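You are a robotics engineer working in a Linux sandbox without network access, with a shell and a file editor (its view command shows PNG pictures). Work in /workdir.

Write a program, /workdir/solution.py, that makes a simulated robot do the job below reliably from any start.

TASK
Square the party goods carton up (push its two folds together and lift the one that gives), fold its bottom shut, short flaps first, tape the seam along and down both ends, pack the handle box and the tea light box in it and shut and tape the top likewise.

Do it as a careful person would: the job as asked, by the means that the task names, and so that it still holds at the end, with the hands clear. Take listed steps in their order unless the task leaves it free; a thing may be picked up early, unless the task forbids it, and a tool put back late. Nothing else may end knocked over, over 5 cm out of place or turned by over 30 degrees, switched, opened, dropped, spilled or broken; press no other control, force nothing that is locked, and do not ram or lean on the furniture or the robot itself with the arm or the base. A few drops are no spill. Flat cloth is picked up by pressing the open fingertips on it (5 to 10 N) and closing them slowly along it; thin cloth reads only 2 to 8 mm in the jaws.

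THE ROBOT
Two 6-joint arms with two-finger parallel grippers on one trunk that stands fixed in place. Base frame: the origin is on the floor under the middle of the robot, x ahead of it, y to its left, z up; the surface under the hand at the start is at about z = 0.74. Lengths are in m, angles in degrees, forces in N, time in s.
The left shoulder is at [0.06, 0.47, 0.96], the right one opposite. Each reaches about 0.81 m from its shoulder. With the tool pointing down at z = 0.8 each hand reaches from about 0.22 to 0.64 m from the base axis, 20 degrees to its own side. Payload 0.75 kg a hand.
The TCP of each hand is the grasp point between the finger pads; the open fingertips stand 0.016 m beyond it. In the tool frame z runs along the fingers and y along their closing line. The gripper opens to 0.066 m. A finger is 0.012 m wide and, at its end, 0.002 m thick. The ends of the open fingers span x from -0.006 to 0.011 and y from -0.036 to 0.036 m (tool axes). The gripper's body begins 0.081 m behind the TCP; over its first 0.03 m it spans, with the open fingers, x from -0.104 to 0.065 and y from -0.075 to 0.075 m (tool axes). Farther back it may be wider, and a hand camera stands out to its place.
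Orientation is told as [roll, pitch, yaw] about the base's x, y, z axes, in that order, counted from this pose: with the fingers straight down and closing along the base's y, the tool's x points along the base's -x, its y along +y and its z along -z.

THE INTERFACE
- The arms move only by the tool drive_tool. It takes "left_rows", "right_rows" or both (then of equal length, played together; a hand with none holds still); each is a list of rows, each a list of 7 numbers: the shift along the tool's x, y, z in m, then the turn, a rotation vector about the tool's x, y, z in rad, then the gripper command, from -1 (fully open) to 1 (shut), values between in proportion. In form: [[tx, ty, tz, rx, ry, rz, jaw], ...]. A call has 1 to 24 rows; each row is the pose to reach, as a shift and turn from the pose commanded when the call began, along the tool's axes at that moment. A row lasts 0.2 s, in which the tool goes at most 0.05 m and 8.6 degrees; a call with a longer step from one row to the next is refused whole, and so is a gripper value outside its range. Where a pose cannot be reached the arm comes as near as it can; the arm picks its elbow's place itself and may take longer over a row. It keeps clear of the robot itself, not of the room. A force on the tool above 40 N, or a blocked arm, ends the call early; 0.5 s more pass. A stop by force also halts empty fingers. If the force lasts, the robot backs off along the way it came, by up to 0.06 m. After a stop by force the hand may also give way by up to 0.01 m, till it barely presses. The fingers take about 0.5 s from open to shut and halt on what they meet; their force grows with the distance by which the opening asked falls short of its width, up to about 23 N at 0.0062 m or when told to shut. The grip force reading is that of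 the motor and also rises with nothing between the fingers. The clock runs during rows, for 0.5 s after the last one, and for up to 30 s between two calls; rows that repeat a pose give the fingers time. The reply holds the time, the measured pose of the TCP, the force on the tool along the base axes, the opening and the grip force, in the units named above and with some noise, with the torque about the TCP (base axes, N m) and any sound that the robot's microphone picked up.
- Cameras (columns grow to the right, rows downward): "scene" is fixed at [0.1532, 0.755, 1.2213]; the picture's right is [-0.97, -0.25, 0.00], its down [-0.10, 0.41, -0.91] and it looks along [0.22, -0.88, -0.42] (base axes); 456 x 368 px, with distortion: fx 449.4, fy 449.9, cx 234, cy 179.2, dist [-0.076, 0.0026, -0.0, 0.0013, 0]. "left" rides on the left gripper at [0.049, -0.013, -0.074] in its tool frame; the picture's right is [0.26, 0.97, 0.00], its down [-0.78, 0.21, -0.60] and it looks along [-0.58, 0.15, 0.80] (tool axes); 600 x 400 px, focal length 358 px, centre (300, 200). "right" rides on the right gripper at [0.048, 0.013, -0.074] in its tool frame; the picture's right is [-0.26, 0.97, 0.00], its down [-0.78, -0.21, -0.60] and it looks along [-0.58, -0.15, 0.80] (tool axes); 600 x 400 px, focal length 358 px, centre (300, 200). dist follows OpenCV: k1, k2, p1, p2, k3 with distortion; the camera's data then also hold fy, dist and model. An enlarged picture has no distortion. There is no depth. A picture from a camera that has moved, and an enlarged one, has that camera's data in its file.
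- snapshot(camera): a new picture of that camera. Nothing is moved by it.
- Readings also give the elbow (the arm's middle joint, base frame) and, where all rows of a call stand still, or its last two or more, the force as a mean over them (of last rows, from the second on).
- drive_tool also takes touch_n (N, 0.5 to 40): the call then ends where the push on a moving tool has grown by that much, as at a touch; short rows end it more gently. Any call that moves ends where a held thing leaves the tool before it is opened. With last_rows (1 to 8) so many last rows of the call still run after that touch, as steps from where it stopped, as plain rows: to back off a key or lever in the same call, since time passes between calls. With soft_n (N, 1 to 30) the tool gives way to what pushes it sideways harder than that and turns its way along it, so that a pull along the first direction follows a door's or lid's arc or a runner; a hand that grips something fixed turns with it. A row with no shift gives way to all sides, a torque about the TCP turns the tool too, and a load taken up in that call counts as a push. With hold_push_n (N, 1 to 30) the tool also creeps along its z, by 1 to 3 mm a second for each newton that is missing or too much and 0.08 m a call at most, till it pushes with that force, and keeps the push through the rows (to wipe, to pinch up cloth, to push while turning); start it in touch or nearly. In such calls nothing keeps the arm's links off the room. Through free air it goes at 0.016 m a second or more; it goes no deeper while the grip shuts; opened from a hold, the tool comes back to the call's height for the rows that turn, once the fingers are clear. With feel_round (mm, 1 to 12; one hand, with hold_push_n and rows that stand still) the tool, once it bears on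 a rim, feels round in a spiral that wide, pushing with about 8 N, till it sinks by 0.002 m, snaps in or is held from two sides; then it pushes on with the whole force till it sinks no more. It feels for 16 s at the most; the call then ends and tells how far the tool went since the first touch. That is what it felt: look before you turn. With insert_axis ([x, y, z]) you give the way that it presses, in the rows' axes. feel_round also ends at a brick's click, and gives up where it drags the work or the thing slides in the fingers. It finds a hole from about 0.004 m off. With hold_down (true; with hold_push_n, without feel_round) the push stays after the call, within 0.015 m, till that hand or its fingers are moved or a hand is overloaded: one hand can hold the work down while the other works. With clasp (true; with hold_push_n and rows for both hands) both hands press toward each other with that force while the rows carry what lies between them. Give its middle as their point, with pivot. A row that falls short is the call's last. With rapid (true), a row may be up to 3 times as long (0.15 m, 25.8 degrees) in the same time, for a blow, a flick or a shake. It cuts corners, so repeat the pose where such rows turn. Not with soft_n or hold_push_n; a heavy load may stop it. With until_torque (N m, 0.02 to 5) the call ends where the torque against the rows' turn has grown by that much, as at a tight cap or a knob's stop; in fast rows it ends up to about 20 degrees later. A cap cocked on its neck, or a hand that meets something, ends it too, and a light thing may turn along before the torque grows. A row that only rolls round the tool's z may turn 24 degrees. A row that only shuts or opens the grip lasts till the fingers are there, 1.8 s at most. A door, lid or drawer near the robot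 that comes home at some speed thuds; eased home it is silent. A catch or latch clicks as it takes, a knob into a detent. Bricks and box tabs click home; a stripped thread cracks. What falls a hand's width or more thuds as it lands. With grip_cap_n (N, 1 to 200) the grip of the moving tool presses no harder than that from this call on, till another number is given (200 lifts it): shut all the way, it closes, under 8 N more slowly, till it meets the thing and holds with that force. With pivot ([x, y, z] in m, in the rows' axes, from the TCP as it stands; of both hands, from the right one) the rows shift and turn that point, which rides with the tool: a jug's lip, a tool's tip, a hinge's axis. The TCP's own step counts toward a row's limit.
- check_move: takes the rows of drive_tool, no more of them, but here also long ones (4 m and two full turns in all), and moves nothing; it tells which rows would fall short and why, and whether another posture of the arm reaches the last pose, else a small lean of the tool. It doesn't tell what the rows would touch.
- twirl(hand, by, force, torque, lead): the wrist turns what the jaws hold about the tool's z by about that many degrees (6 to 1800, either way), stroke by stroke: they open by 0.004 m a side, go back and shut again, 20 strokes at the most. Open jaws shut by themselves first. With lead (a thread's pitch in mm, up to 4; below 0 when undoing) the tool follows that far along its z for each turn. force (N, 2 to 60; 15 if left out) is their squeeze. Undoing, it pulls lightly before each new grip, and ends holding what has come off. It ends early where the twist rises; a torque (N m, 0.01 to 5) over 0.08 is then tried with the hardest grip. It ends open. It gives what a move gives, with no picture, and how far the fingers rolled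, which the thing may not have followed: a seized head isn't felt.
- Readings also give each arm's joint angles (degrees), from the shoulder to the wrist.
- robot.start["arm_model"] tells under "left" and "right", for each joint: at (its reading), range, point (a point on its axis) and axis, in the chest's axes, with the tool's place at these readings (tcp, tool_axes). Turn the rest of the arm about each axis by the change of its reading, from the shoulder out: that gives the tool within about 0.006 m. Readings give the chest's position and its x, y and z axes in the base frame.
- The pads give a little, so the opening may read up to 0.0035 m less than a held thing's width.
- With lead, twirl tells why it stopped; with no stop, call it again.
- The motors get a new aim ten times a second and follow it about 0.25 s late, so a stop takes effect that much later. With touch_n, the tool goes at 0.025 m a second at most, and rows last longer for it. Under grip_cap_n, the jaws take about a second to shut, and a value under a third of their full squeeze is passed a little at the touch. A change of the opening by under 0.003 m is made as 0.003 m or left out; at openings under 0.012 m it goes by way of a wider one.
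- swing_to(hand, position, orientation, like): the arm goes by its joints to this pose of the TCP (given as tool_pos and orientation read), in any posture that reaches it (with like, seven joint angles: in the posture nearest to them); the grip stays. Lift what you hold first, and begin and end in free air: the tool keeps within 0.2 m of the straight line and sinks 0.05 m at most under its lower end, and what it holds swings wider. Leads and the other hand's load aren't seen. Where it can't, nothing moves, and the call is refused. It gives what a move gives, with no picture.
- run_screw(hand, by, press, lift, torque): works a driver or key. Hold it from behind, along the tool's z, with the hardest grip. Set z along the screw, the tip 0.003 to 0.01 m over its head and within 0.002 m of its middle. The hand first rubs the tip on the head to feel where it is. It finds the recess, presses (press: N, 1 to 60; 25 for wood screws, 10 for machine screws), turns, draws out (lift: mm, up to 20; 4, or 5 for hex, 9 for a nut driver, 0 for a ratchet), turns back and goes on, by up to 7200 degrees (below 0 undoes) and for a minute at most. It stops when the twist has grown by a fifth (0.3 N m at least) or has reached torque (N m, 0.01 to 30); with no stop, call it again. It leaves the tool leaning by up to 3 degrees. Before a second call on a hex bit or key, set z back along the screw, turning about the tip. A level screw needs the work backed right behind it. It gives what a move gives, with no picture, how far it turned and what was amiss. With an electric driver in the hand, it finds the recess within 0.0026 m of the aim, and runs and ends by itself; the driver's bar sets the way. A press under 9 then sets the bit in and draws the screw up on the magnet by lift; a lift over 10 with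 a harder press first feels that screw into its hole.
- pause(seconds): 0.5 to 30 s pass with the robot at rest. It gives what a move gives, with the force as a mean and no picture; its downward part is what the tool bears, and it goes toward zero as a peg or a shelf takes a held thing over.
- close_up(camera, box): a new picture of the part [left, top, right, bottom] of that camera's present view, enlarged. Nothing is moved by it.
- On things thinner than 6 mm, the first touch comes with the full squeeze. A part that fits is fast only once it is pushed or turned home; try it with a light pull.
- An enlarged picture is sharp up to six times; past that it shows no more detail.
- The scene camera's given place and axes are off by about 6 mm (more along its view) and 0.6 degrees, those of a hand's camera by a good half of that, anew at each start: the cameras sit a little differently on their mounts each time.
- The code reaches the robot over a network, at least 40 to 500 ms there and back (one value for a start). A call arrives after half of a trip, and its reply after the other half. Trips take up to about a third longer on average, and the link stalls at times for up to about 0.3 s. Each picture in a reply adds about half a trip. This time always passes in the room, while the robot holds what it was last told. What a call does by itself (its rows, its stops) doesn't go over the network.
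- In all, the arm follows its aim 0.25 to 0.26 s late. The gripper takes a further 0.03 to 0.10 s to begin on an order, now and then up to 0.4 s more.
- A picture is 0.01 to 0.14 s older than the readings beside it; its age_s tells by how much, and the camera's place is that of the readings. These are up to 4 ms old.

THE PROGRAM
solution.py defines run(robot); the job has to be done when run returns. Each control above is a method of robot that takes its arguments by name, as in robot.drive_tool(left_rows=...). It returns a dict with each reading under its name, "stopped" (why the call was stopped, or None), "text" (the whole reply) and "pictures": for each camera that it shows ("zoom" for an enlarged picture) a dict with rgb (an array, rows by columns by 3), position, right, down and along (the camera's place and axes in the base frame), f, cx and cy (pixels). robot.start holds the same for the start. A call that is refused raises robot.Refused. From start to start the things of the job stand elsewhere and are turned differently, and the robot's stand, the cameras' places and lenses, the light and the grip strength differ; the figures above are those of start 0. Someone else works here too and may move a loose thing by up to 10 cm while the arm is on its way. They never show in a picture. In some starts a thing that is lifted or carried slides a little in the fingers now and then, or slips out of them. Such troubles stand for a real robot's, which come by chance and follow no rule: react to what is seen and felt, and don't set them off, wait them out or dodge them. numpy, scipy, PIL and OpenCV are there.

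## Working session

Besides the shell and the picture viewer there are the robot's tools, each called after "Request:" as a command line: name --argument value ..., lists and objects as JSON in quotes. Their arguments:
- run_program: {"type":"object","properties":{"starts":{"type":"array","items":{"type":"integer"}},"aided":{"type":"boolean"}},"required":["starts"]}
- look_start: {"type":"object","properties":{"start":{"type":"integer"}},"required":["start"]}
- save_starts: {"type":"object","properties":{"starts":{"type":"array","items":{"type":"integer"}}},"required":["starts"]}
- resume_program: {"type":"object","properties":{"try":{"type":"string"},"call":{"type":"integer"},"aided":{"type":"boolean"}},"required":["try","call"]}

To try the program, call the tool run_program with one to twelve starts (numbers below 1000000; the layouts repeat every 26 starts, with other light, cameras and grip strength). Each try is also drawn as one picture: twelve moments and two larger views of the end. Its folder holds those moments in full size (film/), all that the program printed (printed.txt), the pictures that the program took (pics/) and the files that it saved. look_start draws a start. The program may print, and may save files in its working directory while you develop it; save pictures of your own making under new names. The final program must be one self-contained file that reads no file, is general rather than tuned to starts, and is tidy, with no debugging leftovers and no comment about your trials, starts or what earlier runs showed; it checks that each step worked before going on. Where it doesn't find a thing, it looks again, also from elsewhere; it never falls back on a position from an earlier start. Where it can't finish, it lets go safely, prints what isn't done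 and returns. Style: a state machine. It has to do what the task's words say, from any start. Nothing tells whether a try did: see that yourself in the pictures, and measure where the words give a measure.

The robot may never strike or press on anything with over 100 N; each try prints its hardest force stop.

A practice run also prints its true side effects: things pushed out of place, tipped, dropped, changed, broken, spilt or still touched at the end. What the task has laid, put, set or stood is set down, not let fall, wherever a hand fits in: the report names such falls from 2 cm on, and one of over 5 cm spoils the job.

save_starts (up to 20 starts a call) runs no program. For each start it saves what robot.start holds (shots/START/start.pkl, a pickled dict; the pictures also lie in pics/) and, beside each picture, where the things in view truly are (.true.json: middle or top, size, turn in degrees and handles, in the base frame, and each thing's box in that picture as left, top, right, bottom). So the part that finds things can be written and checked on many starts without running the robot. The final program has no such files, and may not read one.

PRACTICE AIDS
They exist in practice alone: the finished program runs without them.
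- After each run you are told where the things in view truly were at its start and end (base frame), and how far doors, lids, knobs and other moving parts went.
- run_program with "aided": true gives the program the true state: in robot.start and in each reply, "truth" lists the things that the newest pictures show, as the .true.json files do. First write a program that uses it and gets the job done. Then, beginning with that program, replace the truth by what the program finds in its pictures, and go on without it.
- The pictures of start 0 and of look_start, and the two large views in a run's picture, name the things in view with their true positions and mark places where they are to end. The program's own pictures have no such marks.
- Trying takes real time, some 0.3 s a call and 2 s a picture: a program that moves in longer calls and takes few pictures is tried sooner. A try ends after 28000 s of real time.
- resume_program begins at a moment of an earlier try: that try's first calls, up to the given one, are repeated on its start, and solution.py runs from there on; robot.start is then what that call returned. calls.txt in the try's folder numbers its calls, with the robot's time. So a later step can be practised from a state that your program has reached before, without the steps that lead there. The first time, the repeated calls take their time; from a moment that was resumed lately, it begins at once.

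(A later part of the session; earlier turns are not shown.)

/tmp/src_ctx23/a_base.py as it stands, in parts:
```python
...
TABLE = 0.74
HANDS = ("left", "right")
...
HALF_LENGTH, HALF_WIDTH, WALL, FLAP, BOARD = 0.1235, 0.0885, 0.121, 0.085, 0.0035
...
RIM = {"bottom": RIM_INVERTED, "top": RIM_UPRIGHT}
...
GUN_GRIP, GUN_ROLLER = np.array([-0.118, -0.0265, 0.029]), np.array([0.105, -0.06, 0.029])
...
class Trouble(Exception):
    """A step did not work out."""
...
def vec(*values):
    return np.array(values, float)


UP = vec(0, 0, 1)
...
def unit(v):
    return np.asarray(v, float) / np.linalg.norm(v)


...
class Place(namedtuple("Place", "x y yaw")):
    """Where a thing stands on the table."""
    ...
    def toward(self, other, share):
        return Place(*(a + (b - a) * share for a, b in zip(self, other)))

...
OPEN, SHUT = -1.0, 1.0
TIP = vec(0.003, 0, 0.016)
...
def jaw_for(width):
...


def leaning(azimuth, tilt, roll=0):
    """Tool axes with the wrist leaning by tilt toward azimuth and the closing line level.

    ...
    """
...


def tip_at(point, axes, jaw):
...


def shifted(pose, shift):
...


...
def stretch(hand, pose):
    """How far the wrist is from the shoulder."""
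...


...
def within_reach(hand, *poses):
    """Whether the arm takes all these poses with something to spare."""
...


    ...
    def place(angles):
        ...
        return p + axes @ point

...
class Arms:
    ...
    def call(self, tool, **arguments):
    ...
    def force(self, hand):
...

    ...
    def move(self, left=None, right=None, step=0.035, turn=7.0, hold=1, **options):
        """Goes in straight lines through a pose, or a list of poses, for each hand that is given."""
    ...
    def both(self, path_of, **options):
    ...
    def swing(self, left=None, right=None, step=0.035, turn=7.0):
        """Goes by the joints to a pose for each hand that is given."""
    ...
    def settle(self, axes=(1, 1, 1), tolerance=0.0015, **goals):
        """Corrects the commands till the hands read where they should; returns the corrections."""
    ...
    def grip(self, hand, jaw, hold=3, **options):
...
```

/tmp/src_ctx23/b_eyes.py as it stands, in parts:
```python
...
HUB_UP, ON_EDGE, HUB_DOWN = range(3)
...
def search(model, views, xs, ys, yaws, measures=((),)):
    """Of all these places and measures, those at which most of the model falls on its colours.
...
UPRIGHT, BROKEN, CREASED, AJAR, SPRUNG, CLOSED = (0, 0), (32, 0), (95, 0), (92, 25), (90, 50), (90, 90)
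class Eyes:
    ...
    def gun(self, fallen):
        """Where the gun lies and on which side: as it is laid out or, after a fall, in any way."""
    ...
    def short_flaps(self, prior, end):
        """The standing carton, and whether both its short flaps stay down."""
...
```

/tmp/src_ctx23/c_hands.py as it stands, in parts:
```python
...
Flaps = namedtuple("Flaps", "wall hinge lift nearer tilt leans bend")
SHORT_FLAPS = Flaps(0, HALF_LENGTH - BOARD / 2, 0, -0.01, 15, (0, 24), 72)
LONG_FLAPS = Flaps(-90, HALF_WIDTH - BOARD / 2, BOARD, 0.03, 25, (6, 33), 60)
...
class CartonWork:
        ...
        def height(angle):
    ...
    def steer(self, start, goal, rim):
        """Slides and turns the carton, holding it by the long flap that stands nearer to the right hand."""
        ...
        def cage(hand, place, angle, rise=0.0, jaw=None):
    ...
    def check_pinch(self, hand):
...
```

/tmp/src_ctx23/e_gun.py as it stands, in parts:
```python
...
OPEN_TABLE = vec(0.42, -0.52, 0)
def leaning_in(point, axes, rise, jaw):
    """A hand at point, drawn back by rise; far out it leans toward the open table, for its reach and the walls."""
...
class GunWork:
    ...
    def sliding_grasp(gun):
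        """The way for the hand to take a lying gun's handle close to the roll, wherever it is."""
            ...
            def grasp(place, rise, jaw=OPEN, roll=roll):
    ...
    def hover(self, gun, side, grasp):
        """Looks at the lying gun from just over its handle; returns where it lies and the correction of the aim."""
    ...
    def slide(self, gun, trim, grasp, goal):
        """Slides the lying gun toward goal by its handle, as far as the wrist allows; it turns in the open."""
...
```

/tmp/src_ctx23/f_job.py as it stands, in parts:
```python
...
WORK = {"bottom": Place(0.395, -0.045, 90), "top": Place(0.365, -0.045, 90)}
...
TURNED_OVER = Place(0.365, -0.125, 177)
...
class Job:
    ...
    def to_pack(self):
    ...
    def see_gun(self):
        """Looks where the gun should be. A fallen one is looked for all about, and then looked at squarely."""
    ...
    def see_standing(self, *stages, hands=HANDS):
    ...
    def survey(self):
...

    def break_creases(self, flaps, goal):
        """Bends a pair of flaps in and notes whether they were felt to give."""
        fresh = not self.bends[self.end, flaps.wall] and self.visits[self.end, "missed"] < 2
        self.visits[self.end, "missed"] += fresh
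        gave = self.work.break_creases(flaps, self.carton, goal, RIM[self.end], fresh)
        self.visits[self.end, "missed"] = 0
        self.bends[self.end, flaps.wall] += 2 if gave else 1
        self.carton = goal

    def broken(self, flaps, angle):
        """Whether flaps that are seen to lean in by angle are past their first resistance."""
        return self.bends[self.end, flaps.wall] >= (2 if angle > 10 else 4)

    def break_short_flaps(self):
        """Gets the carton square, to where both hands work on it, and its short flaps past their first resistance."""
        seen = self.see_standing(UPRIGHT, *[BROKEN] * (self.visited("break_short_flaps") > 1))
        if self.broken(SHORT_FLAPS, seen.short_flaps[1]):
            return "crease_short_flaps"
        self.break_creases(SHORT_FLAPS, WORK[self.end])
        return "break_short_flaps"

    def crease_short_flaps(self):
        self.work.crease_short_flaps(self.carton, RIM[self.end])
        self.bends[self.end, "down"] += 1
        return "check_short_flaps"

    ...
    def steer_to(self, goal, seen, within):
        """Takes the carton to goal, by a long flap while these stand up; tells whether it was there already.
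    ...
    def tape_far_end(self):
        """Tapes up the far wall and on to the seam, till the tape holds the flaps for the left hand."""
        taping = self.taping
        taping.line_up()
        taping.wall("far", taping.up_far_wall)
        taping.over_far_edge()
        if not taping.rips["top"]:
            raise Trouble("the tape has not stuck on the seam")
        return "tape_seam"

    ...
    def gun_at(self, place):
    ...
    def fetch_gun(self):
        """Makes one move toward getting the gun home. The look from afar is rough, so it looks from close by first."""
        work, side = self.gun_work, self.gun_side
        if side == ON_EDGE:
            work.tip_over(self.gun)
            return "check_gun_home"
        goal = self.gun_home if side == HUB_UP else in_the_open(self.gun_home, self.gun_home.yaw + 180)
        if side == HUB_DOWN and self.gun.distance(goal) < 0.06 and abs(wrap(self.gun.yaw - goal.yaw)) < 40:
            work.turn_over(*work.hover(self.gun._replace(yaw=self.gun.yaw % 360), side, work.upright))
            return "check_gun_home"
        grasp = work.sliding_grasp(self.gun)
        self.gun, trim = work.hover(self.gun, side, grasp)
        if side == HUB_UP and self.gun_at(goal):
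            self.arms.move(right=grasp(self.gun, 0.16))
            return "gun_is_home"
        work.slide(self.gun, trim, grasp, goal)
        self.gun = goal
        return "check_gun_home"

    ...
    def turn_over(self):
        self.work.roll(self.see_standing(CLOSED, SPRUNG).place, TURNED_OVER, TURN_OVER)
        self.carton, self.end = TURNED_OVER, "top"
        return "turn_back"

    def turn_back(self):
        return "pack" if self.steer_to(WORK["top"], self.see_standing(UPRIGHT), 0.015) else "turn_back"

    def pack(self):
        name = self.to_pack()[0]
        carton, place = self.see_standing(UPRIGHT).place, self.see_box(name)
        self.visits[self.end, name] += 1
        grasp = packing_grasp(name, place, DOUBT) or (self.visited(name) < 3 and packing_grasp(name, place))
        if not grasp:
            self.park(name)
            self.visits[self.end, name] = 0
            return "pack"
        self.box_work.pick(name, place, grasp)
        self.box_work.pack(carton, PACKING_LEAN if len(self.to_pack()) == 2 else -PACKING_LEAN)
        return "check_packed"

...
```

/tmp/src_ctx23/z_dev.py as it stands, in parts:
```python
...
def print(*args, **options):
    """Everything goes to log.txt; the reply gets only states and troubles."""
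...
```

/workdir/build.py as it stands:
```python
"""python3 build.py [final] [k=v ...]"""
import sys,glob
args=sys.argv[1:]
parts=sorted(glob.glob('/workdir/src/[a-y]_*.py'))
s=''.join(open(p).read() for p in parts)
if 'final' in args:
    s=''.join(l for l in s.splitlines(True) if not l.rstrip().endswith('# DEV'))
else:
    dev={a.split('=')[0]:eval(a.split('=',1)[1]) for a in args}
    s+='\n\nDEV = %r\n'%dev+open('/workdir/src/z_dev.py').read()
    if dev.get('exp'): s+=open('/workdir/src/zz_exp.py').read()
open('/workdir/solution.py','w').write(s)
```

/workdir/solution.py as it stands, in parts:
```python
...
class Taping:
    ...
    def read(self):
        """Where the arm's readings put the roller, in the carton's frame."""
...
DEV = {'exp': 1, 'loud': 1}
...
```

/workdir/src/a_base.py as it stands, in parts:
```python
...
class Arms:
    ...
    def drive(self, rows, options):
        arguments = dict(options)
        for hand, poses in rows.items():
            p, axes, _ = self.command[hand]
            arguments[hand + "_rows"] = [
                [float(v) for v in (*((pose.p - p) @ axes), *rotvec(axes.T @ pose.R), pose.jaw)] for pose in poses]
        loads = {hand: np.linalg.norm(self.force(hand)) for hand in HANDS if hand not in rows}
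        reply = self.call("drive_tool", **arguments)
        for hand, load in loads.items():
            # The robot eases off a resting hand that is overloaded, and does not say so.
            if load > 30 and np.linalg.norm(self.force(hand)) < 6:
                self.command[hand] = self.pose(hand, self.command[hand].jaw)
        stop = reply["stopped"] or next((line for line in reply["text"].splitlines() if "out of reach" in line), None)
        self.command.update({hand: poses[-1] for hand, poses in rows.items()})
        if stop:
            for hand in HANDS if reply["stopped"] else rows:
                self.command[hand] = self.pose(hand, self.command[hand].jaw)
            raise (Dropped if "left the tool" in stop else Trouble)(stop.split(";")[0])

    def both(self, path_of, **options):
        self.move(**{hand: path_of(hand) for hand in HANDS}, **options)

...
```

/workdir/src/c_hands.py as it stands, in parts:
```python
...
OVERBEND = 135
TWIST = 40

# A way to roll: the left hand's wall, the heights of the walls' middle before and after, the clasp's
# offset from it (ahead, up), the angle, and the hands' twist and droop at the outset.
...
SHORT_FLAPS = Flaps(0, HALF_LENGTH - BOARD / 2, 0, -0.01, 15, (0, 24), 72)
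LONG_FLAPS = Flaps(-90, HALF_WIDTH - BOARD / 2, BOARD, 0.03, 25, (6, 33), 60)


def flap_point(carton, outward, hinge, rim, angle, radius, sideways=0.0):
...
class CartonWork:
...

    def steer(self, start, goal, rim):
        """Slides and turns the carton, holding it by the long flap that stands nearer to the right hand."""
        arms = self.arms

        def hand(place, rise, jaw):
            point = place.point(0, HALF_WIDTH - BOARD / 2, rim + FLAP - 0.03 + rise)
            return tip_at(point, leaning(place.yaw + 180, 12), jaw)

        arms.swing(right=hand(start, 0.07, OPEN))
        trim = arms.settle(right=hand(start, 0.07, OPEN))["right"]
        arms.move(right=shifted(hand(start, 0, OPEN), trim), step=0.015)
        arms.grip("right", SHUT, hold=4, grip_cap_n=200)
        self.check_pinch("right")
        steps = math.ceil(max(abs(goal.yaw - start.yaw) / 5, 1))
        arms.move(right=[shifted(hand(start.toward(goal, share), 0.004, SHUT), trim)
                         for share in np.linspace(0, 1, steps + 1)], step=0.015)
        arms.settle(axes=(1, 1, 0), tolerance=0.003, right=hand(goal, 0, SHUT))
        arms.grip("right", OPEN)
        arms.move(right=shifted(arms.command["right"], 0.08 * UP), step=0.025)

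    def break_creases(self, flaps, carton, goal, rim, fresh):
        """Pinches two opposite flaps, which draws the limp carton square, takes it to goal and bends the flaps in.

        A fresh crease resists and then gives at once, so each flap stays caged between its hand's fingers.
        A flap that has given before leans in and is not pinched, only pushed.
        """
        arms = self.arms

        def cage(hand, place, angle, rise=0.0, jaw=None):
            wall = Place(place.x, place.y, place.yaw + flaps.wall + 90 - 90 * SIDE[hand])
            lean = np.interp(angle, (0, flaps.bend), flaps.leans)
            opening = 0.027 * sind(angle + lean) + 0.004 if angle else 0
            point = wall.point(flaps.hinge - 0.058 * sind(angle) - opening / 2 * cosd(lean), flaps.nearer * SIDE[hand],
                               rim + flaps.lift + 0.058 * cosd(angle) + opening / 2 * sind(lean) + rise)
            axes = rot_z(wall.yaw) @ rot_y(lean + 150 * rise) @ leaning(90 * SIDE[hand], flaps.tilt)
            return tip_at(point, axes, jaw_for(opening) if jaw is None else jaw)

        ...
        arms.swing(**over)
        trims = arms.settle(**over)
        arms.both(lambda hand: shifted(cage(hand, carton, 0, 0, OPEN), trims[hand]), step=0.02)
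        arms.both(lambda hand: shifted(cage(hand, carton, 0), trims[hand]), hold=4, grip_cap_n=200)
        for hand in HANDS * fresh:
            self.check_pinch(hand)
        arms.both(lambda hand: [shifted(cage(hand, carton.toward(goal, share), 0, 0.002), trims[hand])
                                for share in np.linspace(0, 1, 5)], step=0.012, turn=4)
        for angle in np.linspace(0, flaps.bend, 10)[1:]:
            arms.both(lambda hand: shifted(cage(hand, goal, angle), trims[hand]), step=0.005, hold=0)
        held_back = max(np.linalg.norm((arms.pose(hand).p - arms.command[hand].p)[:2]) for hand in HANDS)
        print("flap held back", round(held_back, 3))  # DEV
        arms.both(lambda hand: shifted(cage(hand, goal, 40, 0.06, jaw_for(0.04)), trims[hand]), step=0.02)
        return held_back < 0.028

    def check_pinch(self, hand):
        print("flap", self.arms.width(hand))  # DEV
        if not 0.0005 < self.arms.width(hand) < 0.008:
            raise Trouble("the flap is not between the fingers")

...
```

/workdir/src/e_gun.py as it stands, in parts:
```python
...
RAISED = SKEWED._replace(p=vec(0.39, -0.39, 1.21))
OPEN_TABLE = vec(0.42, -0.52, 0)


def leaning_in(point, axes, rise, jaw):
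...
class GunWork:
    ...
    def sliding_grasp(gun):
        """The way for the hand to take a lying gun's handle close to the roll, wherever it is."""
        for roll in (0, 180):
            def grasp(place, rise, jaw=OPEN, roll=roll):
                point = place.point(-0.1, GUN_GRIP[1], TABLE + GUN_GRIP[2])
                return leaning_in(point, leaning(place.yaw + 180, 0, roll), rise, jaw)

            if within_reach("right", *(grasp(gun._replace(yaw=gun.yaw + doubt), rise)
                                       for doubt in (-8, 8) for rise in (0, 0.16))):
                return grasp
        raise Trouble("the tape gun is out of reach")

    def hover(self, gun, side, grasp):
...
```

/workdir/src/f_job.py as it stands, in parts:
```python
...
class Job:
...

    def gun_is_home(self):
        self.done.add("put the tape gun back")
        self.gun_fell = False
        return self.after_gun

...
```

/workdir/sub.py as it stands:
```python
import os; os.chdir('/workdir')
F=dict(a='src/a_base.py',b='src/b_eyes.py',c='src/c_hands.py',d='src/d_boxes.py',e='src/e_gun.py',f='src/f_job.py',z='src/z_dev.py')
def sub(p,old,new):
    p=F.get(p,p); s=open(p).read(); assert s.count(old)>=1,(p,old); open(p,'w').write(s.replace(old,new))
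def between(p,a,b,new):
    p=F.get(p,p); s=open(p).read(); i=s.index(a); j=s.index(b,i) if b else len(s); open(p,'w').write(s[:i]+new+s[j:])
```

```bash
cd /workdir && python3 /tmp/tl.py 151_start153 288 300 | cut -c1-150; python3 /tmp/tl.py 151_start157 225 279 | cut -c1-150 | tail -22; awk -F'[][]' '$2>=230 && $2<=243' runs/151_start151/trace.txt | cut -c1-190; awk '/\[311\] bottom recover/{f=1} f' runs/151_start155/log.txt | head -0; grep -B12 "roller is not found" runs/151_start155/log.txt | head -14 | cut -c1-140
```

```text
[288] (94 -20 57) s-9 r(103 -10 -32) y5 T-0.77 w22.6
[289] (87 -20 57) s-9 r(102 -11 -35) y4 T-1.00 w22.6
[290] (81 -20 57) s-9 r(100 -11 -35) y4 T-1.16 w22.6
[291] (81 -34 57) s-9 r(100 -13 -45) y3 T-1.08 w22.6
[292] (81 -16 57) s-9 r(100 -10 -38) y5 T-1.68 w22.6
[293] (81 -4 57) s-9 r(100 -10 -28) y5 T-1.72 w22.6 snap, rip
[294] (81 8 57) s-9 r(100 -10 -15) y5 T-1.65 w22.6
[295] (81 20 57) s-9 r(100 -11 -4) y4 T-1.61 w22.6 rip
[296] (81 32 57) s-9 r(100 -11 9) y4 T-1.63 w22.6
[297] (81 44 57) s-9 r(99 -11 21) y4 T-1.68 w22.6 rip
[298] (132 44 57) s-9 r(132 -8 37) y7 T-0.68 w22.6
== bottom recover t=497
== bottom tape_far_end t=425
  LINE  at (-174 7 966) hand (96 28 222) 0.02 0.42 0.21 0.87
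[249] (-166 25 11) s-4 r(-162 -1 22) y-1 T-0.06 w22.3
[250] (-156 -54 3) s-4 r(-155 -3 -52) y-3 T-0.18 w22.3 | a(-155 -2) b1.50
[252] (-102 -54 -5) s-15 r(-117 -3 -55) y-1 T0.69 w22.4 | a(-136 -4) b1.54
[254] (-98 -38 -3) s-11 r(-111 -0 -46) y-2 T0.59 w22.7 | a(-136 -5) b1.48
[256] (-94 -22 0) s-8 r(-108 3 -35) y-2 T0.23 w22.8 | a(-136 -6) b1.37
[258] (-86 -22 0) s-3 r(-105 8 -33) y-0 T0.49 w23.0 | a(-136 -4) b1.38
[260] (-81 -22 0) s-0 r(-102 13 -32) y1 T0.68 w23.0 rip | a(-136 -1) b1.38
[262] (-77 -9 3) s1 r(-101 14 -20) y0 T0.73 w23.0 rip | a(-136 -0) b1.40
[264] (-75 1 6) s1 r(-98 15 -9) y0 T0.65 w23.0 rip
[265] (-75 8 8) s1 r(-97 16 -2) y1 T0.67 w23.0
[266] (-75 15 9) s1 r(-95 13 8) y-2 T0.46 w23.0
[267] (-75 22 10) s1 r(-77 2 15) y-13 T-0.05 w21.7 rip
[268] (-96 20 12) s-2 r(-90 2 18) y-13 T-0.43 w21.8 | a(-90 -3) b1.46
[270] (-96 22 17) s-2 r(-94 -1 13) y-6 T-0.38 w21.8
[271] (-96 20 17) s1 r(-94 1 13) y-4 T-0.32 w21.8
[272] (-80 4 17) s1 r(-88 1 11) y-3 T0.19 w21.8
[273] (-66 -12 18) s1 r(-73 -4 3) y-9 T0.42 w22.5 | a(-73 -3) b1.36
[275] (-49 -15 19) s2 r(-65 2 -1) y4 T0.77 w23.0 | a(-65 -1) b1.29
[277] (-41 -15 19) s3 r(-59 2 -1) y-1 T0.95 w23.0 | a(-59 -1) b1.24
== bottom recover t=458
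[230] shut_long_flaps:1302 l (370 -37 1059) d(1 -1 -9) F(0 -1 4) w66 r (362 -242 1073) d(-1 -3 5) F(1 -0 2) w66   
[231] shut_long_flaps:1303 l (371 -41 1005) d(2 2 -10) F(2 -0 4) w66 r (363 -233 1021) d(-0 -1 6) F(1 -1 3) w66   
[232] shut_long_flaps:1304 l (371 -72 992) d(9 8 -14) F(-8 11 -1) w66 r (369 -198 1006) d(-2 -4 -1) F(-6 -4 -1) w66   
[233] shut_long_flaps:1307 r (375 -166 950) d(4 4 14) F(2 -0 13) w66   
[234] shut_long_flaps:1307 l (360 -100 912) d(5 3 -9) F(-1 1 2) w66   
[235] shut_long_flaps:1308 l (366 -71 1018) d(2 -4 -27) F(9 -12 1) w66   
[236] hold_seam:1321 l (283 -71 1034) d(-1 0 -16) F(-2 11 -6) w66   
[237] hold_seam:1322 l (284 -78 1002) d(2 2 -8) F(0 -1 5) w66   
[238] hold_seam:1323 l (284 -78 998) d(4 4 -12) F(-3 14 -2) w66   
[239] hold_seam:1323 l (284 -79 998) d(6 5 -12) F(-2 14 -3) w66   
[240] hold_seam:1323 l (284 -80 998) d(8 6 -12) F(-2 10 -1) w66   
[241] hold_seam:1324 l (281 -120 978) d(12 5 21) F(-4 22 19) w64   
[242] bear_down:1332 l (282 -121 979) d(16 -0 52) F(-1 5 4) w65 stopped in row 5 (left hand): the force on the tool passed its limit at 40 N (the readings are from after the stop); the comma
[243] retreat:367 l (263 -112 1000) d(-1 -2 -13) F(4 -18 2) w66 r (377 -202 968) d(1 3 -2) F(5 4 -0) w66   
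      seam -0 0.6 0.09
   [278] seam_closed True sup 0.41 0.81 0.33
== [278] bottom take_gun t=433
   [281] gun side 0 (575 -574 -8.5) sup 0.91
   [286] gun_below (584 -583 -6.9) sup 0.92 0.91
== [298] bottom tape_far_end t=486
   [301] roller UNSEEN sup 0.51 0.31 0.17
   [303] roller UNSEEN sup 0.55 0.50 0.28
   [305] roller UNSEEN sup 0.52 0.53 0.28
   [307] roller UNSEEN sup 0.51 0.49 0.29
   [309] roller UNSEEN sup 0.35 0.32 0.11
   [311] roller UNSEEN sup 0.45 0.56 0.32
   !! ('the roller is not found over the seam',) [('tape_far_end', 2216), ('line_up', 1798)]
tape_far_end: the roller is not found over the seam
```

```bash
cd /workdir && cp -r src /tmp/src_ctx24a && python3 - <<'E'
from sub import *
# 1. silent easing off, also of a moving hand
between('a','        loads = {hand: np.linalg.norm(self.force(hand)) for hand in HANDS if hand not in rows}','    def both(self, path_of',
'''        loads = {hand: np.linalg.norm(self.force(hand)) for hand in HANDS}
        reply = self.call("drive_tool", **arguments)
        self.command.update({hand: poses[-1] for hand, poses in rows.items()})
        stop = reply["stopped"] or next((line for line in reply["text"].splitlines() if "out of reach" in line), None)
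        for hand in HANDS:
            # The robot eases off a hand that is overloaded, and does not say so.
            pose = self.pose(hand, self.command[hand].jaw)
            eased = loads[hand] > 30 and np.linalg.norm(self.force(hand)) < 7
            if eased and hand in rows:
                eased = np.linalg.norm(pose.p - self.command[hand].p) > 0.035
                stop = stop or eased and f"the {hand} hand was overloaded"
            if eased or reply["stopped"] or (stop and hand in rows):
                self.command[hand] = pose
        if stop:
            raise (Dropped if "left the tool" in stop else Trouble)(stop.split(";")[0])

''')
# 2. steering from farther left
between('c','    def steer(self, start, goal, rim):','    def break_creases(',
'''    def steer(self, start, goal, rim):
        """Slides and turns the carton, holding it by the long flap that stands nearer to the right hand."""
        arms = self.arms

        def hand(place, rise, jaw):
            point = place.point(along, HALF_WIDTH - BOARD / 2, rim + FLAP - 0.03 + rise)
            return tip_at(point, leaning(place.yaw + 180, tilt), jaw)

        for along, tilt in ((0, 12), (0, 20), (-0.04, 20), (-0.04, 29), (-0.08, 29)):
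            if stretch("right", hand(start, 0.07, OPEN)) < 0.596:
                break
        arms.swing(right=hand(start, 0.07, OPEN))
        trim = arms.settle(right=hand(start, 0.07, OPEN))["right"]
        arms.move(right=shifted(hand(start, 0, OPEN), trim), step=0.015)
        arms.grip("right", SHUT, hold=4, grip_cap_n=200)
        self.check_pinch("right")
        steps = math.ceil(max(abs(goal.yaw - start.yaw) / 5, 1))
        arms.move(right=[shifted(hand(start.toward(goal, share), 0.004, SHUT), trim)
                         for share in np.linspace(0, 1, steps + 1)], step=0.015)
        arms.settle(axes=(1, 1, 0), tolerance=0.003, right=hand(goal, 0, SHUT))
        arms.grip("right", OPEN)
        arms.move(right=shifted(arms.command["right"], 0.08 * UP), step=0.025)

''')
# 3. spreading the long flaps, and breaking off where flaps jam
sub('c','''LONG_FLAPS = Flaps(-90, HALF_WIDTH - BOARD / 2, BOARD, 0.03, 25, (6, 33), 60)
''','''LONG_FLAPS = Flaps(-90, HALF_WIDTH - BOARD / 2, BOARD, 0.03, 25, (6, 33), 60)
SPREADING = LONG_FLAPS._replace(leans=(6, 16), bend=-16)
''')
sub('c','''    def break_creases(self, flaps, carton, goal, rim, fresh):
        """Pinches two opposite flaps, which draws the limp carton square, takes it to goal and bends the flaps in.
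''','''    def bend_flaps(self, flaps, carton, goal, rim, fresh):
        """Pinches two opposite flaps, which draws the limp carton square, takes it to goal and bends the flaps.
''')
sub('c','''        A flap that has given before leans in and is not pinched, only pushed.
''','''        A flap that has given before leans in and is not pinched, only pushed. Returns how far the hands were held back.
''')
sub('c','lean = np.interp(angle, (0, flaps.bend), flaps.leans)','lean = np.interp(angle / flaps.bend, (0, 1), flaps.leans)')
between('c','        for angle in np.linspace(0, flaps.bend, 10)[1:]:','    def check_pinch',
'''        for angle in np.linspace(0, flaps.bend, 10 if flaps.bend > 0 else 3)[1:]:
            arms.both(lambda hand: shifted(cage(hand, goal, angle), trims[hand]), step=0.005, hold=0)
            held_back = max(np.linalg.norm((arms.pose(hand).p - arms.command[hand].p)[:2]) for hand in HANDS)
            if held_back > JAMMED:
                angle = 0
                arms.both(lambda hand: shifted(cage(hand, goal, 0, 0, jaw_for(0.02)), trims[hand]), step=0.01)
                break
        print("flap held back", round(held_back, 3))  # DEV
        arms.both(lambda hand: shifted(cage(hand, goal, min(angle, 40), 0.06, jaw_for(0.04)), trims[hand]), step=0.02)
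        return held_back

''')
sub('c','TWIST = 40\n','TWIST = 40\nGIVEN, JAMMED = 0.028, 0.046\n')
between('f','    def break_creases(self, flaps, goal):','    def broken(',
'''    def break_creases(self, flaps, goal):
        """Bends a pair of flaps in and notes whether they were felt to give; tells whether they jammed."""
        fresh = not self.bends[self.end, flaps.wall] and self.visits[self.end, "missed"] < 2
        self.visits[self.end, "missed"] += fresh
        held_back = self.work.bend_flaps(flaps, self.carton, goal, RIM[self.end], fresh)
        self.visits[self.end, "missed"] = 0
        self.bends[self.end, flaps.wall] += (held_back < GIVEN) + (held_back < JAMMED or self.end == "bottom")
        self.carton = goal
        return held_back > JAMMED

''')
between('f','''        if self.broken(SHORT_FLAPS, seen.short_flaps[1]):''','    def crease_short_flaps',
'''        if self.broken(SHORT_FLAPS, seen.short_flaps[1]):
            return "crease_short_flaps" if self.steer_to(WORK[self.end], seen, 0.06) else "break_short_flaps"
        jammed = self.break_creases(SHORT_FLAPS, WORK[self.end])
        return "spread_long_flaps" if jammed and self.end == "top" else "break_short_flaps"

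''')
between('f','''        self.carton, self.end = TURNED_OVER, "top"''','    def pack(self)',
'''        self.carton, self.end = TURNED_OVER, "top"
        return "spread_long_flaps"

    def spread_long_flaps(self):
        """The carton has stood on these flaps, and one that leans in bars the short flaps' way."""
        if not self.steer_to(TURNED_OVER, self.see_standing(UPRIGHT), 0.05):
            return "spread_long_flaps"
        self.work.bend_flaps(SPREADING, self.carton, TURNED_OVER, RIM["top"], True)
        self.carton = TURNED_OVER
        return "turn_back"

    def turn_back(self):
        if not self.steer_to(WORK["top"], self.see_standing(UPRIGHT), 0.015):
            return "turn_back"
        return "pack" if self.to_pack() else "break_short_flaps"

''')
sub('f','''        if not taping.rips["top"]:
''','''        if not taping.rips["top"] and taping.rips["far"] <= 3:
''')
# 4. the robot's own frame bars the way to a gun that lies too near
sub('e','''            if within_reach("right", *(grasp(gun._replace(yaw=gun.yaw + doubt), rise)
                                       for doubt in (-8, 8) for rise in (0, 0.16))):
                return grasp
        raise Trouble("the tape gun is out of reach")
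''','''            poses = [grasp(gun._replace(yaw=gun.yaw + doubt), rise) for doubt in (-8, 8) for rise in (0, 0.16)]
            if within_reach("right", *poses) and grasp(gun, 0).p[0] > NEAREST:
                return grasp
        return None

    def draw_out(self, gun):
        """Presses on the roll of a gun whose handle is out of reach and draws it toward the open table."""
        arms = self.arms
        start = vec(max(gun.x, NEAREST + 0.012), gun.y, TABLE + 2 * GUN_GRIP[2] + TIP[2])
        way = 0.12 * unit((OPEN_TABLE - start) * (1, 1, 0))

        def finger(share, rise):
            return shifted(leaning_in(start + share * way, leaning(0, 0, 90), 0, SHUT), rise * UP)

        if start[0] - gun.x > 0.045 or not within_reach("right", finger(0, 0.1), finger(0, 0), finger(1, 0.1)):
            raise Trouble("the tape gun is out of reach")
        arms.swing(right=finger(0, 0.1))
        arms.move(right=finger(0, 0.03))
        for rise in np.arange(0.012, -0.04, -0.004):
            arms.move(right=finger(0, rise), step=0.01)
            if arms.force("right")[2] > 15:
                break
        arms.move(right=[finger(share, rise - 0.003 * share) for share in np.linspace(0, 1, 7)], step=0.012)
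        arms.move(right=[finger(1, 0.03), finger(1, 0.1)], step=0.02)
''')
sub('e','OPEN_TABLE = vec(0.42, -0.52, 0)\n','OPEN_TABLE = vec(0.42, -0.52, 0)\nNEAREST = 0.235\n')
sub('f','''        grasp = work.sliding_grasp(self.gun)
''','''        grasp = work.sliding_grasp(self.gun)
        if not grasp or self.gun_barred:
            self.gun_barred = False
            work.draw_out(self.gun)
            return "check_gun_home"
''')
E
grep -n "steer_to\|self.steered" src/f_job.py; python3 - <<'E'
import glob,re
xs=[]
for d in glob.glob('/workdir/runs/1[45]*_start*'):
    try:
        for l in open(d+'/log.txt'):
            m=re.search(r'gun_below \((\d+) (-\d+) (\S+?)\)',l)
            if m: xs.append((int(m[1]),d[14:],m[2],m[3])); break
    except: pass
print(sorted(xs)[:6])
E
```

```text
31:        self.boxes, self.parked, self.steered, self.folding_order = {}, set(), {}, HANDS
198:            return "crease_short_flaps" if self.steer_to(WORK[self.end], seen, 0.06) else "break_short_flaps"
213:    def steer_to(self, goal, seen, within):
218:        aim, goes = self.steered.pop(goal, (goal, 0))
228:        self.carton, self.steered[goal] = aim, (aim, goes + 1)
236:        if not self.steer_to(TAPING[self.end], seen, 0.04 if self.rips[self.end] else 0.025):
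368:        if not self.steer_to(TURNED_OVER, self.see_standing(UPRIGHT), 0.05):
375:        if not self.steer_to(WORK["top"], self.see_standing(UPRIGHT), 0.015):
[(391, '151_start154', '-481', '11.2'), (394, '145_start145', '-531', '3.8'), (412, '145_start130', '-617', '10.2'), (414, '140_start0', '-616', '9.5'), (414, '148_start0', '-619', '9.5'), (431, '140_start5', '-670', '10.1')]
```

```bash
cd /workdir && python3 - <<'E'
from sub import *
between('f','''        grasp = work.sliding_grasp(self.gun)
''','    def gun_is_home',
'''        grasp = work.sliding_grasp(self.gun)
        if grasp:
            self.gun, trim = work.hover(self.gun, side, grasp)
            if side == HUB_UP and self.gun_at(goal):
                self.arms.move(right=grasp(self.gun, 0.16))
                return "gun_is_home"
        if grasp and work.sliding_grasp(self.gun):
            work.slide(self.gun, trim, grasp, goal)
            self.gun = goal
        else:
            work.draw_out(self.gun)
        return "check_gun_home"

''')
sub('f','TURNED_OVER, RIM["top"], True)','TURNED_OVER, RIM["top"], fresh=False)')
sub('e','''"""The way for the hand to take a lying gun's handle close to the roll, wherever it is."""''','''"""The way for the hand to take a lying gun's handle close to the roll, if there is one."""''')
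sub('e','NEAREST = 0.235\n','NEAREST = 0.235  # The robot\'s own frame keeps the fingers from coming nearer at the table\'s height.\n')
E
cat > src/zz_exp.py <<'E'


def experiment(job):
    arms, work = job.arms, job.gun_work
    job.survey()
    for goal in (Place(0.33, -0.60, 120), Place(0.225, -0.58, 170)):
        job.see_gun()
        grasp = work.sliding_grasp(job.gun)
        job.gun, trim = work.hover(job.gun, HUB_UP, grasp)
        work.slide(job.gun, trim, grasp, goal)
        job.gun = goal
    job.see_gun()
    work.draw_out(job.gun)
    job.see_gun()
    work.draw_out(job.gun)
    job.see_gun()
E
python3 build.py exp=1 loud=1
```

```text
(no output)
```

Request:
run_program --starts '[6]' --aided true

```text
start 6: the program crashed; ended at 46 s after 22 calls; force stops 0; side effects: none; picture: runs/156_start6/film.png
truly, at the start (base frame, m): party goods carton middle [0.386, -0.066, 0.742], turned -116.0 degrees; handle box middle [0.266, 0.337, 0.759], turned 62.0 degrees; party goods carton inside top [0.337, -0.042, 0.828], turned -116.0 degrees; tea light box middle [0.409, 0.279, 0.758], turned 119.0 degrees; party goods carton left wall middle [0.401, -0.035, 0.749], turned to 2.0 degrees (shut 90.0, open 0.0); party goods carton front bottom flap middle [0.293, -0.021, 0.742], turned to 0.0 degrees (shut 90.0, open 0.0); party goods carton left bottom flap middle [0.311, 0.009, 0.749], turned to 0.0 degrees (shut 90.0, open 0.0); party goods carton back wall middle [0.312, -0.219, 0.752], turned to 178.0 degrees (shut 90.0, open 0.0); party goods carton back bottom flap middle [0.218, -0.174, 0.752], turned to 0.0 degrees (shut 90.0, open 0.0); party goods carton left top flap middle [0.491, -0.078, 0.749], turned to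 0.0 degrees (shut 90.0, open 0.0); party goods carton front top flap middle [0.479, -0.112, 0.742], turned to 0.0 degrees (shut 90.0, open 0.0); party goods carton back top flap middle [0.405, -0.264, 0.752], turned to 0.0 degrees (shut 90.0, open 0.0); carton leaflet middle [0.696, -0.043, 0.873], turned -88.0 degrees
truly, at the end (base frame, m): party goods carton middle [0.386, -0.066, 0.742], turned -116.0 degrees; handle box middle [0.266, 0.337, 0.759], turned 62.0 degrees; party goods carton inside top [0.337, -0.042, 0.828], turned -116.0 degrees; tea light box middle [0.409, 0.279, 0.758], turned 119.0 degrees; party goods carton left bottom flap middle [0.311, 0.009, 0.749], turned to 0.0 degrees (shut 90.0, open 0.0); party goods carton left wall middle [0.401, -0.035, 0.749], turned to 2.0 degrees (shut 90.0, open 0.0); party goods carton front bottom flap middle [0.293, -0.021, 0.742], turned to 0.0 degrees (shut 90.0, open 0.0); party goods carton back wall middle [0.312, -0.219, 0.752], turned to 178.0 degrees (shut 90.0, open 0.0); party goods carton back bottom flap middle [0.218, -0.174, 0.752], turned to 0.0 degrees (shut 90.0, open 0.0); party goods carton back top flap middle [0.405, -0.264, 0.752], turned to 0.0 degrees (shut 90.0, open 0.0); party goods carton left top flap middle [0.491, -0.078, 0.749], turned to 0.0 degrees (shut 90.0, open 0.0); blue tape gun middle [0.357, -0.609, 0.769], turned 121.0 degrees; party goods carton front top flap middle [0.479, -0.112, 0.742], turned to 0.0 degrees (shut 90.0, open 0.0)
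truly, parts that move: party goods carton left wall turns from 90 (shut) to 0 (open) degrees: 2 at the start, 2 to 2 on the way, 2 at the end; party goods carton front bottom flap turns from 90 (shut) to 0 (open) degrees: 0 at the start, 0 to 0 on the way, 0 at the end; party goods carton left bottom flap turns from 90 (shut) to 0 (open) degrees: 0 at the start, 0 to 0 on the way, 0 at the end; party goods carton back wall turns from 90 (shut) to 0 (open) degrees: 178 at the start, 178 to 178 on the way, 178 at the end; party goods carton back bottom flap turns from 90 (shut) to 0 (open) degrees: 0 at the start, 0 to 0 on the way, 0 at the end; party goods carton left top flap turns from 90 (shut) to 0 (open) degrees: 0 at the start, 0 to 0 on the way, 0 at the end; party goods carton front top flap turns from 90 (shut) to 0 (open) degrees: 0 at the start, 0 to 0 on the way, 0 at the end; party goods carton back top flap turns from 90 (shut) to 0 (open) degrees: 0 at the start, 0 to 0 on the way, 0 at the end
   [3] gun side 0 (523 -476 -1.5)err(-4 -9 -1.5) tilt 0 sup 0.90
   [6] gun side 0 (524 -472 -0.8) sup 0.82
   [10] gun_below (511 -466 0.0)err(-16 0 0.0) tilt 0 sup 0.71 0.70
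   [22] gun side 0 (327 -589 -18.8)err(-2 -7 -139.8) tilt 0 sup 0.64
Traceback (most recent call last):
  File "solution.py", line 2590, in run
    return experiment(job)
  File "solution.py", line 2611, in experiment
    job.gun, trim = work.hover(job.gun, HUB_UP, grasp)
                    ~~~~~~~~~~^^^^^^^^^^^^^^^^^^^^^^^^
  File "solution.py", line 1674, in hover
    arms.swing(right=grasp(gun, 0.16))
                     ~~~~~^^^^^^^^^^^
TypeError: 'NoneType' object is not callable
```

```bash
cd /workdir && sed -i 's/    job.survey()/    job.survey(); job.gun_fell = True/' src/zz_exp.py && python3 build.py exp=1 loud=1
```

```text
(no output)
```

Request:
run_program --starts '[6]' --aided true

```text
start 6: the program ran to its end; ended at 156 s after 75 calls; force stops 0; side effects: none; picture: runs/157_start6/film.png
truly, at the start (base frame, m): party goods carton middle [0.386, -0.066, 0.742], turned -116.0 degrees; handle box middle [0.266, 0.337, 0.759], turned 62.0 degrees; party goods carton inside top [0.337, -0.042, 0.828], turned -116.0 degrees; tea light box middle [0.409, 0.279, 0.758], turned 119.0 degrees; party goods carton left wall middle [0.401, -0.035, 0.749], turned to 2.0 degrees (shut 90.0, open 0.0); party goods carton front bottom flap middle [0.293, -0.021, 0.742], turned to 0.0 degrees (shut 90.0, open 0.0); party goods carton left bottom flap middle [0.311, 0.009, 0.749], turned to 0.0 degrees (shut 90.0, open 0.0); party goods carton back wall middle [0.312, -0.219, 0.752], turned to 178.0 degrees (shut 90.0, open 0.0); party goods carton back bottom flap middle [0.218, -0.174, 0.752], turned to 0.0 degrees (shut 90.0, open 0.0); party goods carton left top flap middle [0.491, -0.078, 0.749], turned to 0.0 degrees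 (shut 90.0, open 0.0); party goods carton front top flap middle [0.479, -0.112, 0.742], turned to 0.0 degrees (shut 90.0, open 0.0); party goods carton back top flap middle [0.405, -0.264, 0.752], turned to 0.0 degrees (shut 90.0, open 0.0); carton leaflet middle [0.696, -0.043, 0.873], turned -88.0 degrees
truly, at the end (base frame, m): party goods carton middle [0.37, -0.045, 0.742], turned -105.0 degrees; handle box middle [0.266, 0.337, 0.759], turned 62.0 degrees; party goods carton inside top [0.317, -0.031, 0.828], turned -105.0 degrees; tea light box middle [0.409, 0.279, 0.758], turned 119.0 degrees; party goods carton back wall middle [0.327, -0.21, 0.752], turned to 178.0 degrees (shut 90.0, open 0.0); party goods carton back bottom flap middle [0.226, -0.183, 0.752], turned to 0.0 degrees (shut 90.0, open 0.0); party goods carton left bottom flap middle [0.282, 0.014, 0.749], turned to 0.0 degrees (shut 90.0, open 0.0); party goods carton left wall middle [0.379, -0.011, 0.749], turned to 2.0 degrees (shut 90.0, open 0.0); party goods carton back top flap middle [0.427, -0.236, 0.752], turned to 0.0 degrees (shut 90.0, open 0.0); party goods carton front bottom flap middle [0.27, -0.019, 0.742], turned to 0.0 degrees (shut 90.0, open 0.0); party goods carton left top flap middle [0.476, -0.037, 0.749], turned to 0.0 degrees (shut 90.0, open 0.0); party goods carton front top flap middle [0.47, -0.072, 0.742], turned to 0.0 degrees (shut 90.0, open 0.0); blue tape gun middle [0.44, -0.561, 0.769], turned 158.0 degrees
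truly, parts that move: party goods carton left wall turns from 90 (shut) to 0 (open) degrees: 2 at the start, 2 to 2 on the way, 2 at the end; party goods carton front bottom flap turns from 90 (shut) to 0 (open) degrees: 0 at the start, 0 to 0 on the way, 0 at the end; party goods carton left bottom flap turns from 90 (shut) to 0 (open) degrees: 0 at the start, 0 to 0 on the way, 0 at the end; party goods carton back wall turns from 90 (shut) to 0 (open) degrees: 178 at the start, 178 to 178 on the way, 178 at the end; party goods carton back bottom flap turns from 90 (shut) to 0 (open) degrees: 0 at the start, 0 to 0 on the way, 0 at the end; party goods carton left top flap turns from 90 (shut) to 0 (open) degrees: 0 at the start, 0 to 0 on the way, 0 at the end; party goods carton front top flap turns from 90 (shut) to 0 (open) degrees: 0 at the start, 0 to 0 on the way, 0 at the end; party goods carton back top flap turns from 90 (shut) to 0 (open) degrees: 0 at the start, 0 to 0 on the way, 0 at the end
   [3] gun side 0 (523 -476 -1.4)err(-4 -9 -1.4) tilt 0 sup 0.90
   [6] gun side 0 (524 -471 -0.8) sup 0.50 0.81 0.84
   [10] gun_below (526 -470 -0.7)err(-1 -3 -0.7) tilt 0 sup 0.76 0.76
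   [22] gun side 0 (340 -606 122.1)err(1 -13 1.1) tilt 0 sup 0.89 0.89 0.89
   [30] gun_below (340 -592 120.8)err(2 2 -0.2) tilt 0 sup 0.73 0.68
   [41] gun side 0 (406 -573 156.6) sup 0.54 0.85 0.91
   [44] gun side 0 (409 -567 154.3)err(-8 -8 -3.7) tilt 0 sup 0.51 0.77 0.81
   [56] gun side 1 (432 -391 -37.2)err(-12 56 163.8) tilt 0 sup 0.58 0.61 0.76
   [59] gun side 0 (447 -454 157.6) sup 0.52 0.74 0.82
   [72] gun side 0 (396 -562 154.9) sup 0.58 0.70 0.72
   [75] gun side 0 (395 -565 153.3)err(-8 -8 -4.7) tilt 0 sup 0.54 0.76 0.83
```

```bash
cd /workdir && python3 build.py final && python3 -c "import ast;ast.parse(open('solution.py').read())" && awk 'length>120' solution.py | head; grep -n "break_creases\|bend_flaps" src/*.py | cut -c1-140; python3 build.py troubles=12 && cp -r src /tmp/src_ctx24b
```

```text
src/c_hands.py:253:    def bend_flaps(self, flaps, carton, goal, rim, fresh):
src/f_job.py:180:    def break_creases(self, flaps, goal):
src/f_job.py:184:        held_back = self.work.bend_flaps(flaps, self.carton, goal, RIM[self.end], fresh)
src/f_job.py:199:        jammed = self.break_creases(SHORT_FLAPS, WORK[self.end])
src/f_job.py:241:        self.break_creases(LONG_FLAPS, TAPING[self.end])
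src/f_job.py:370:        self.work.bend_flaps(SPREADING, self.carton, TURNED_OVER, RIM["top"], fresh=False)
```

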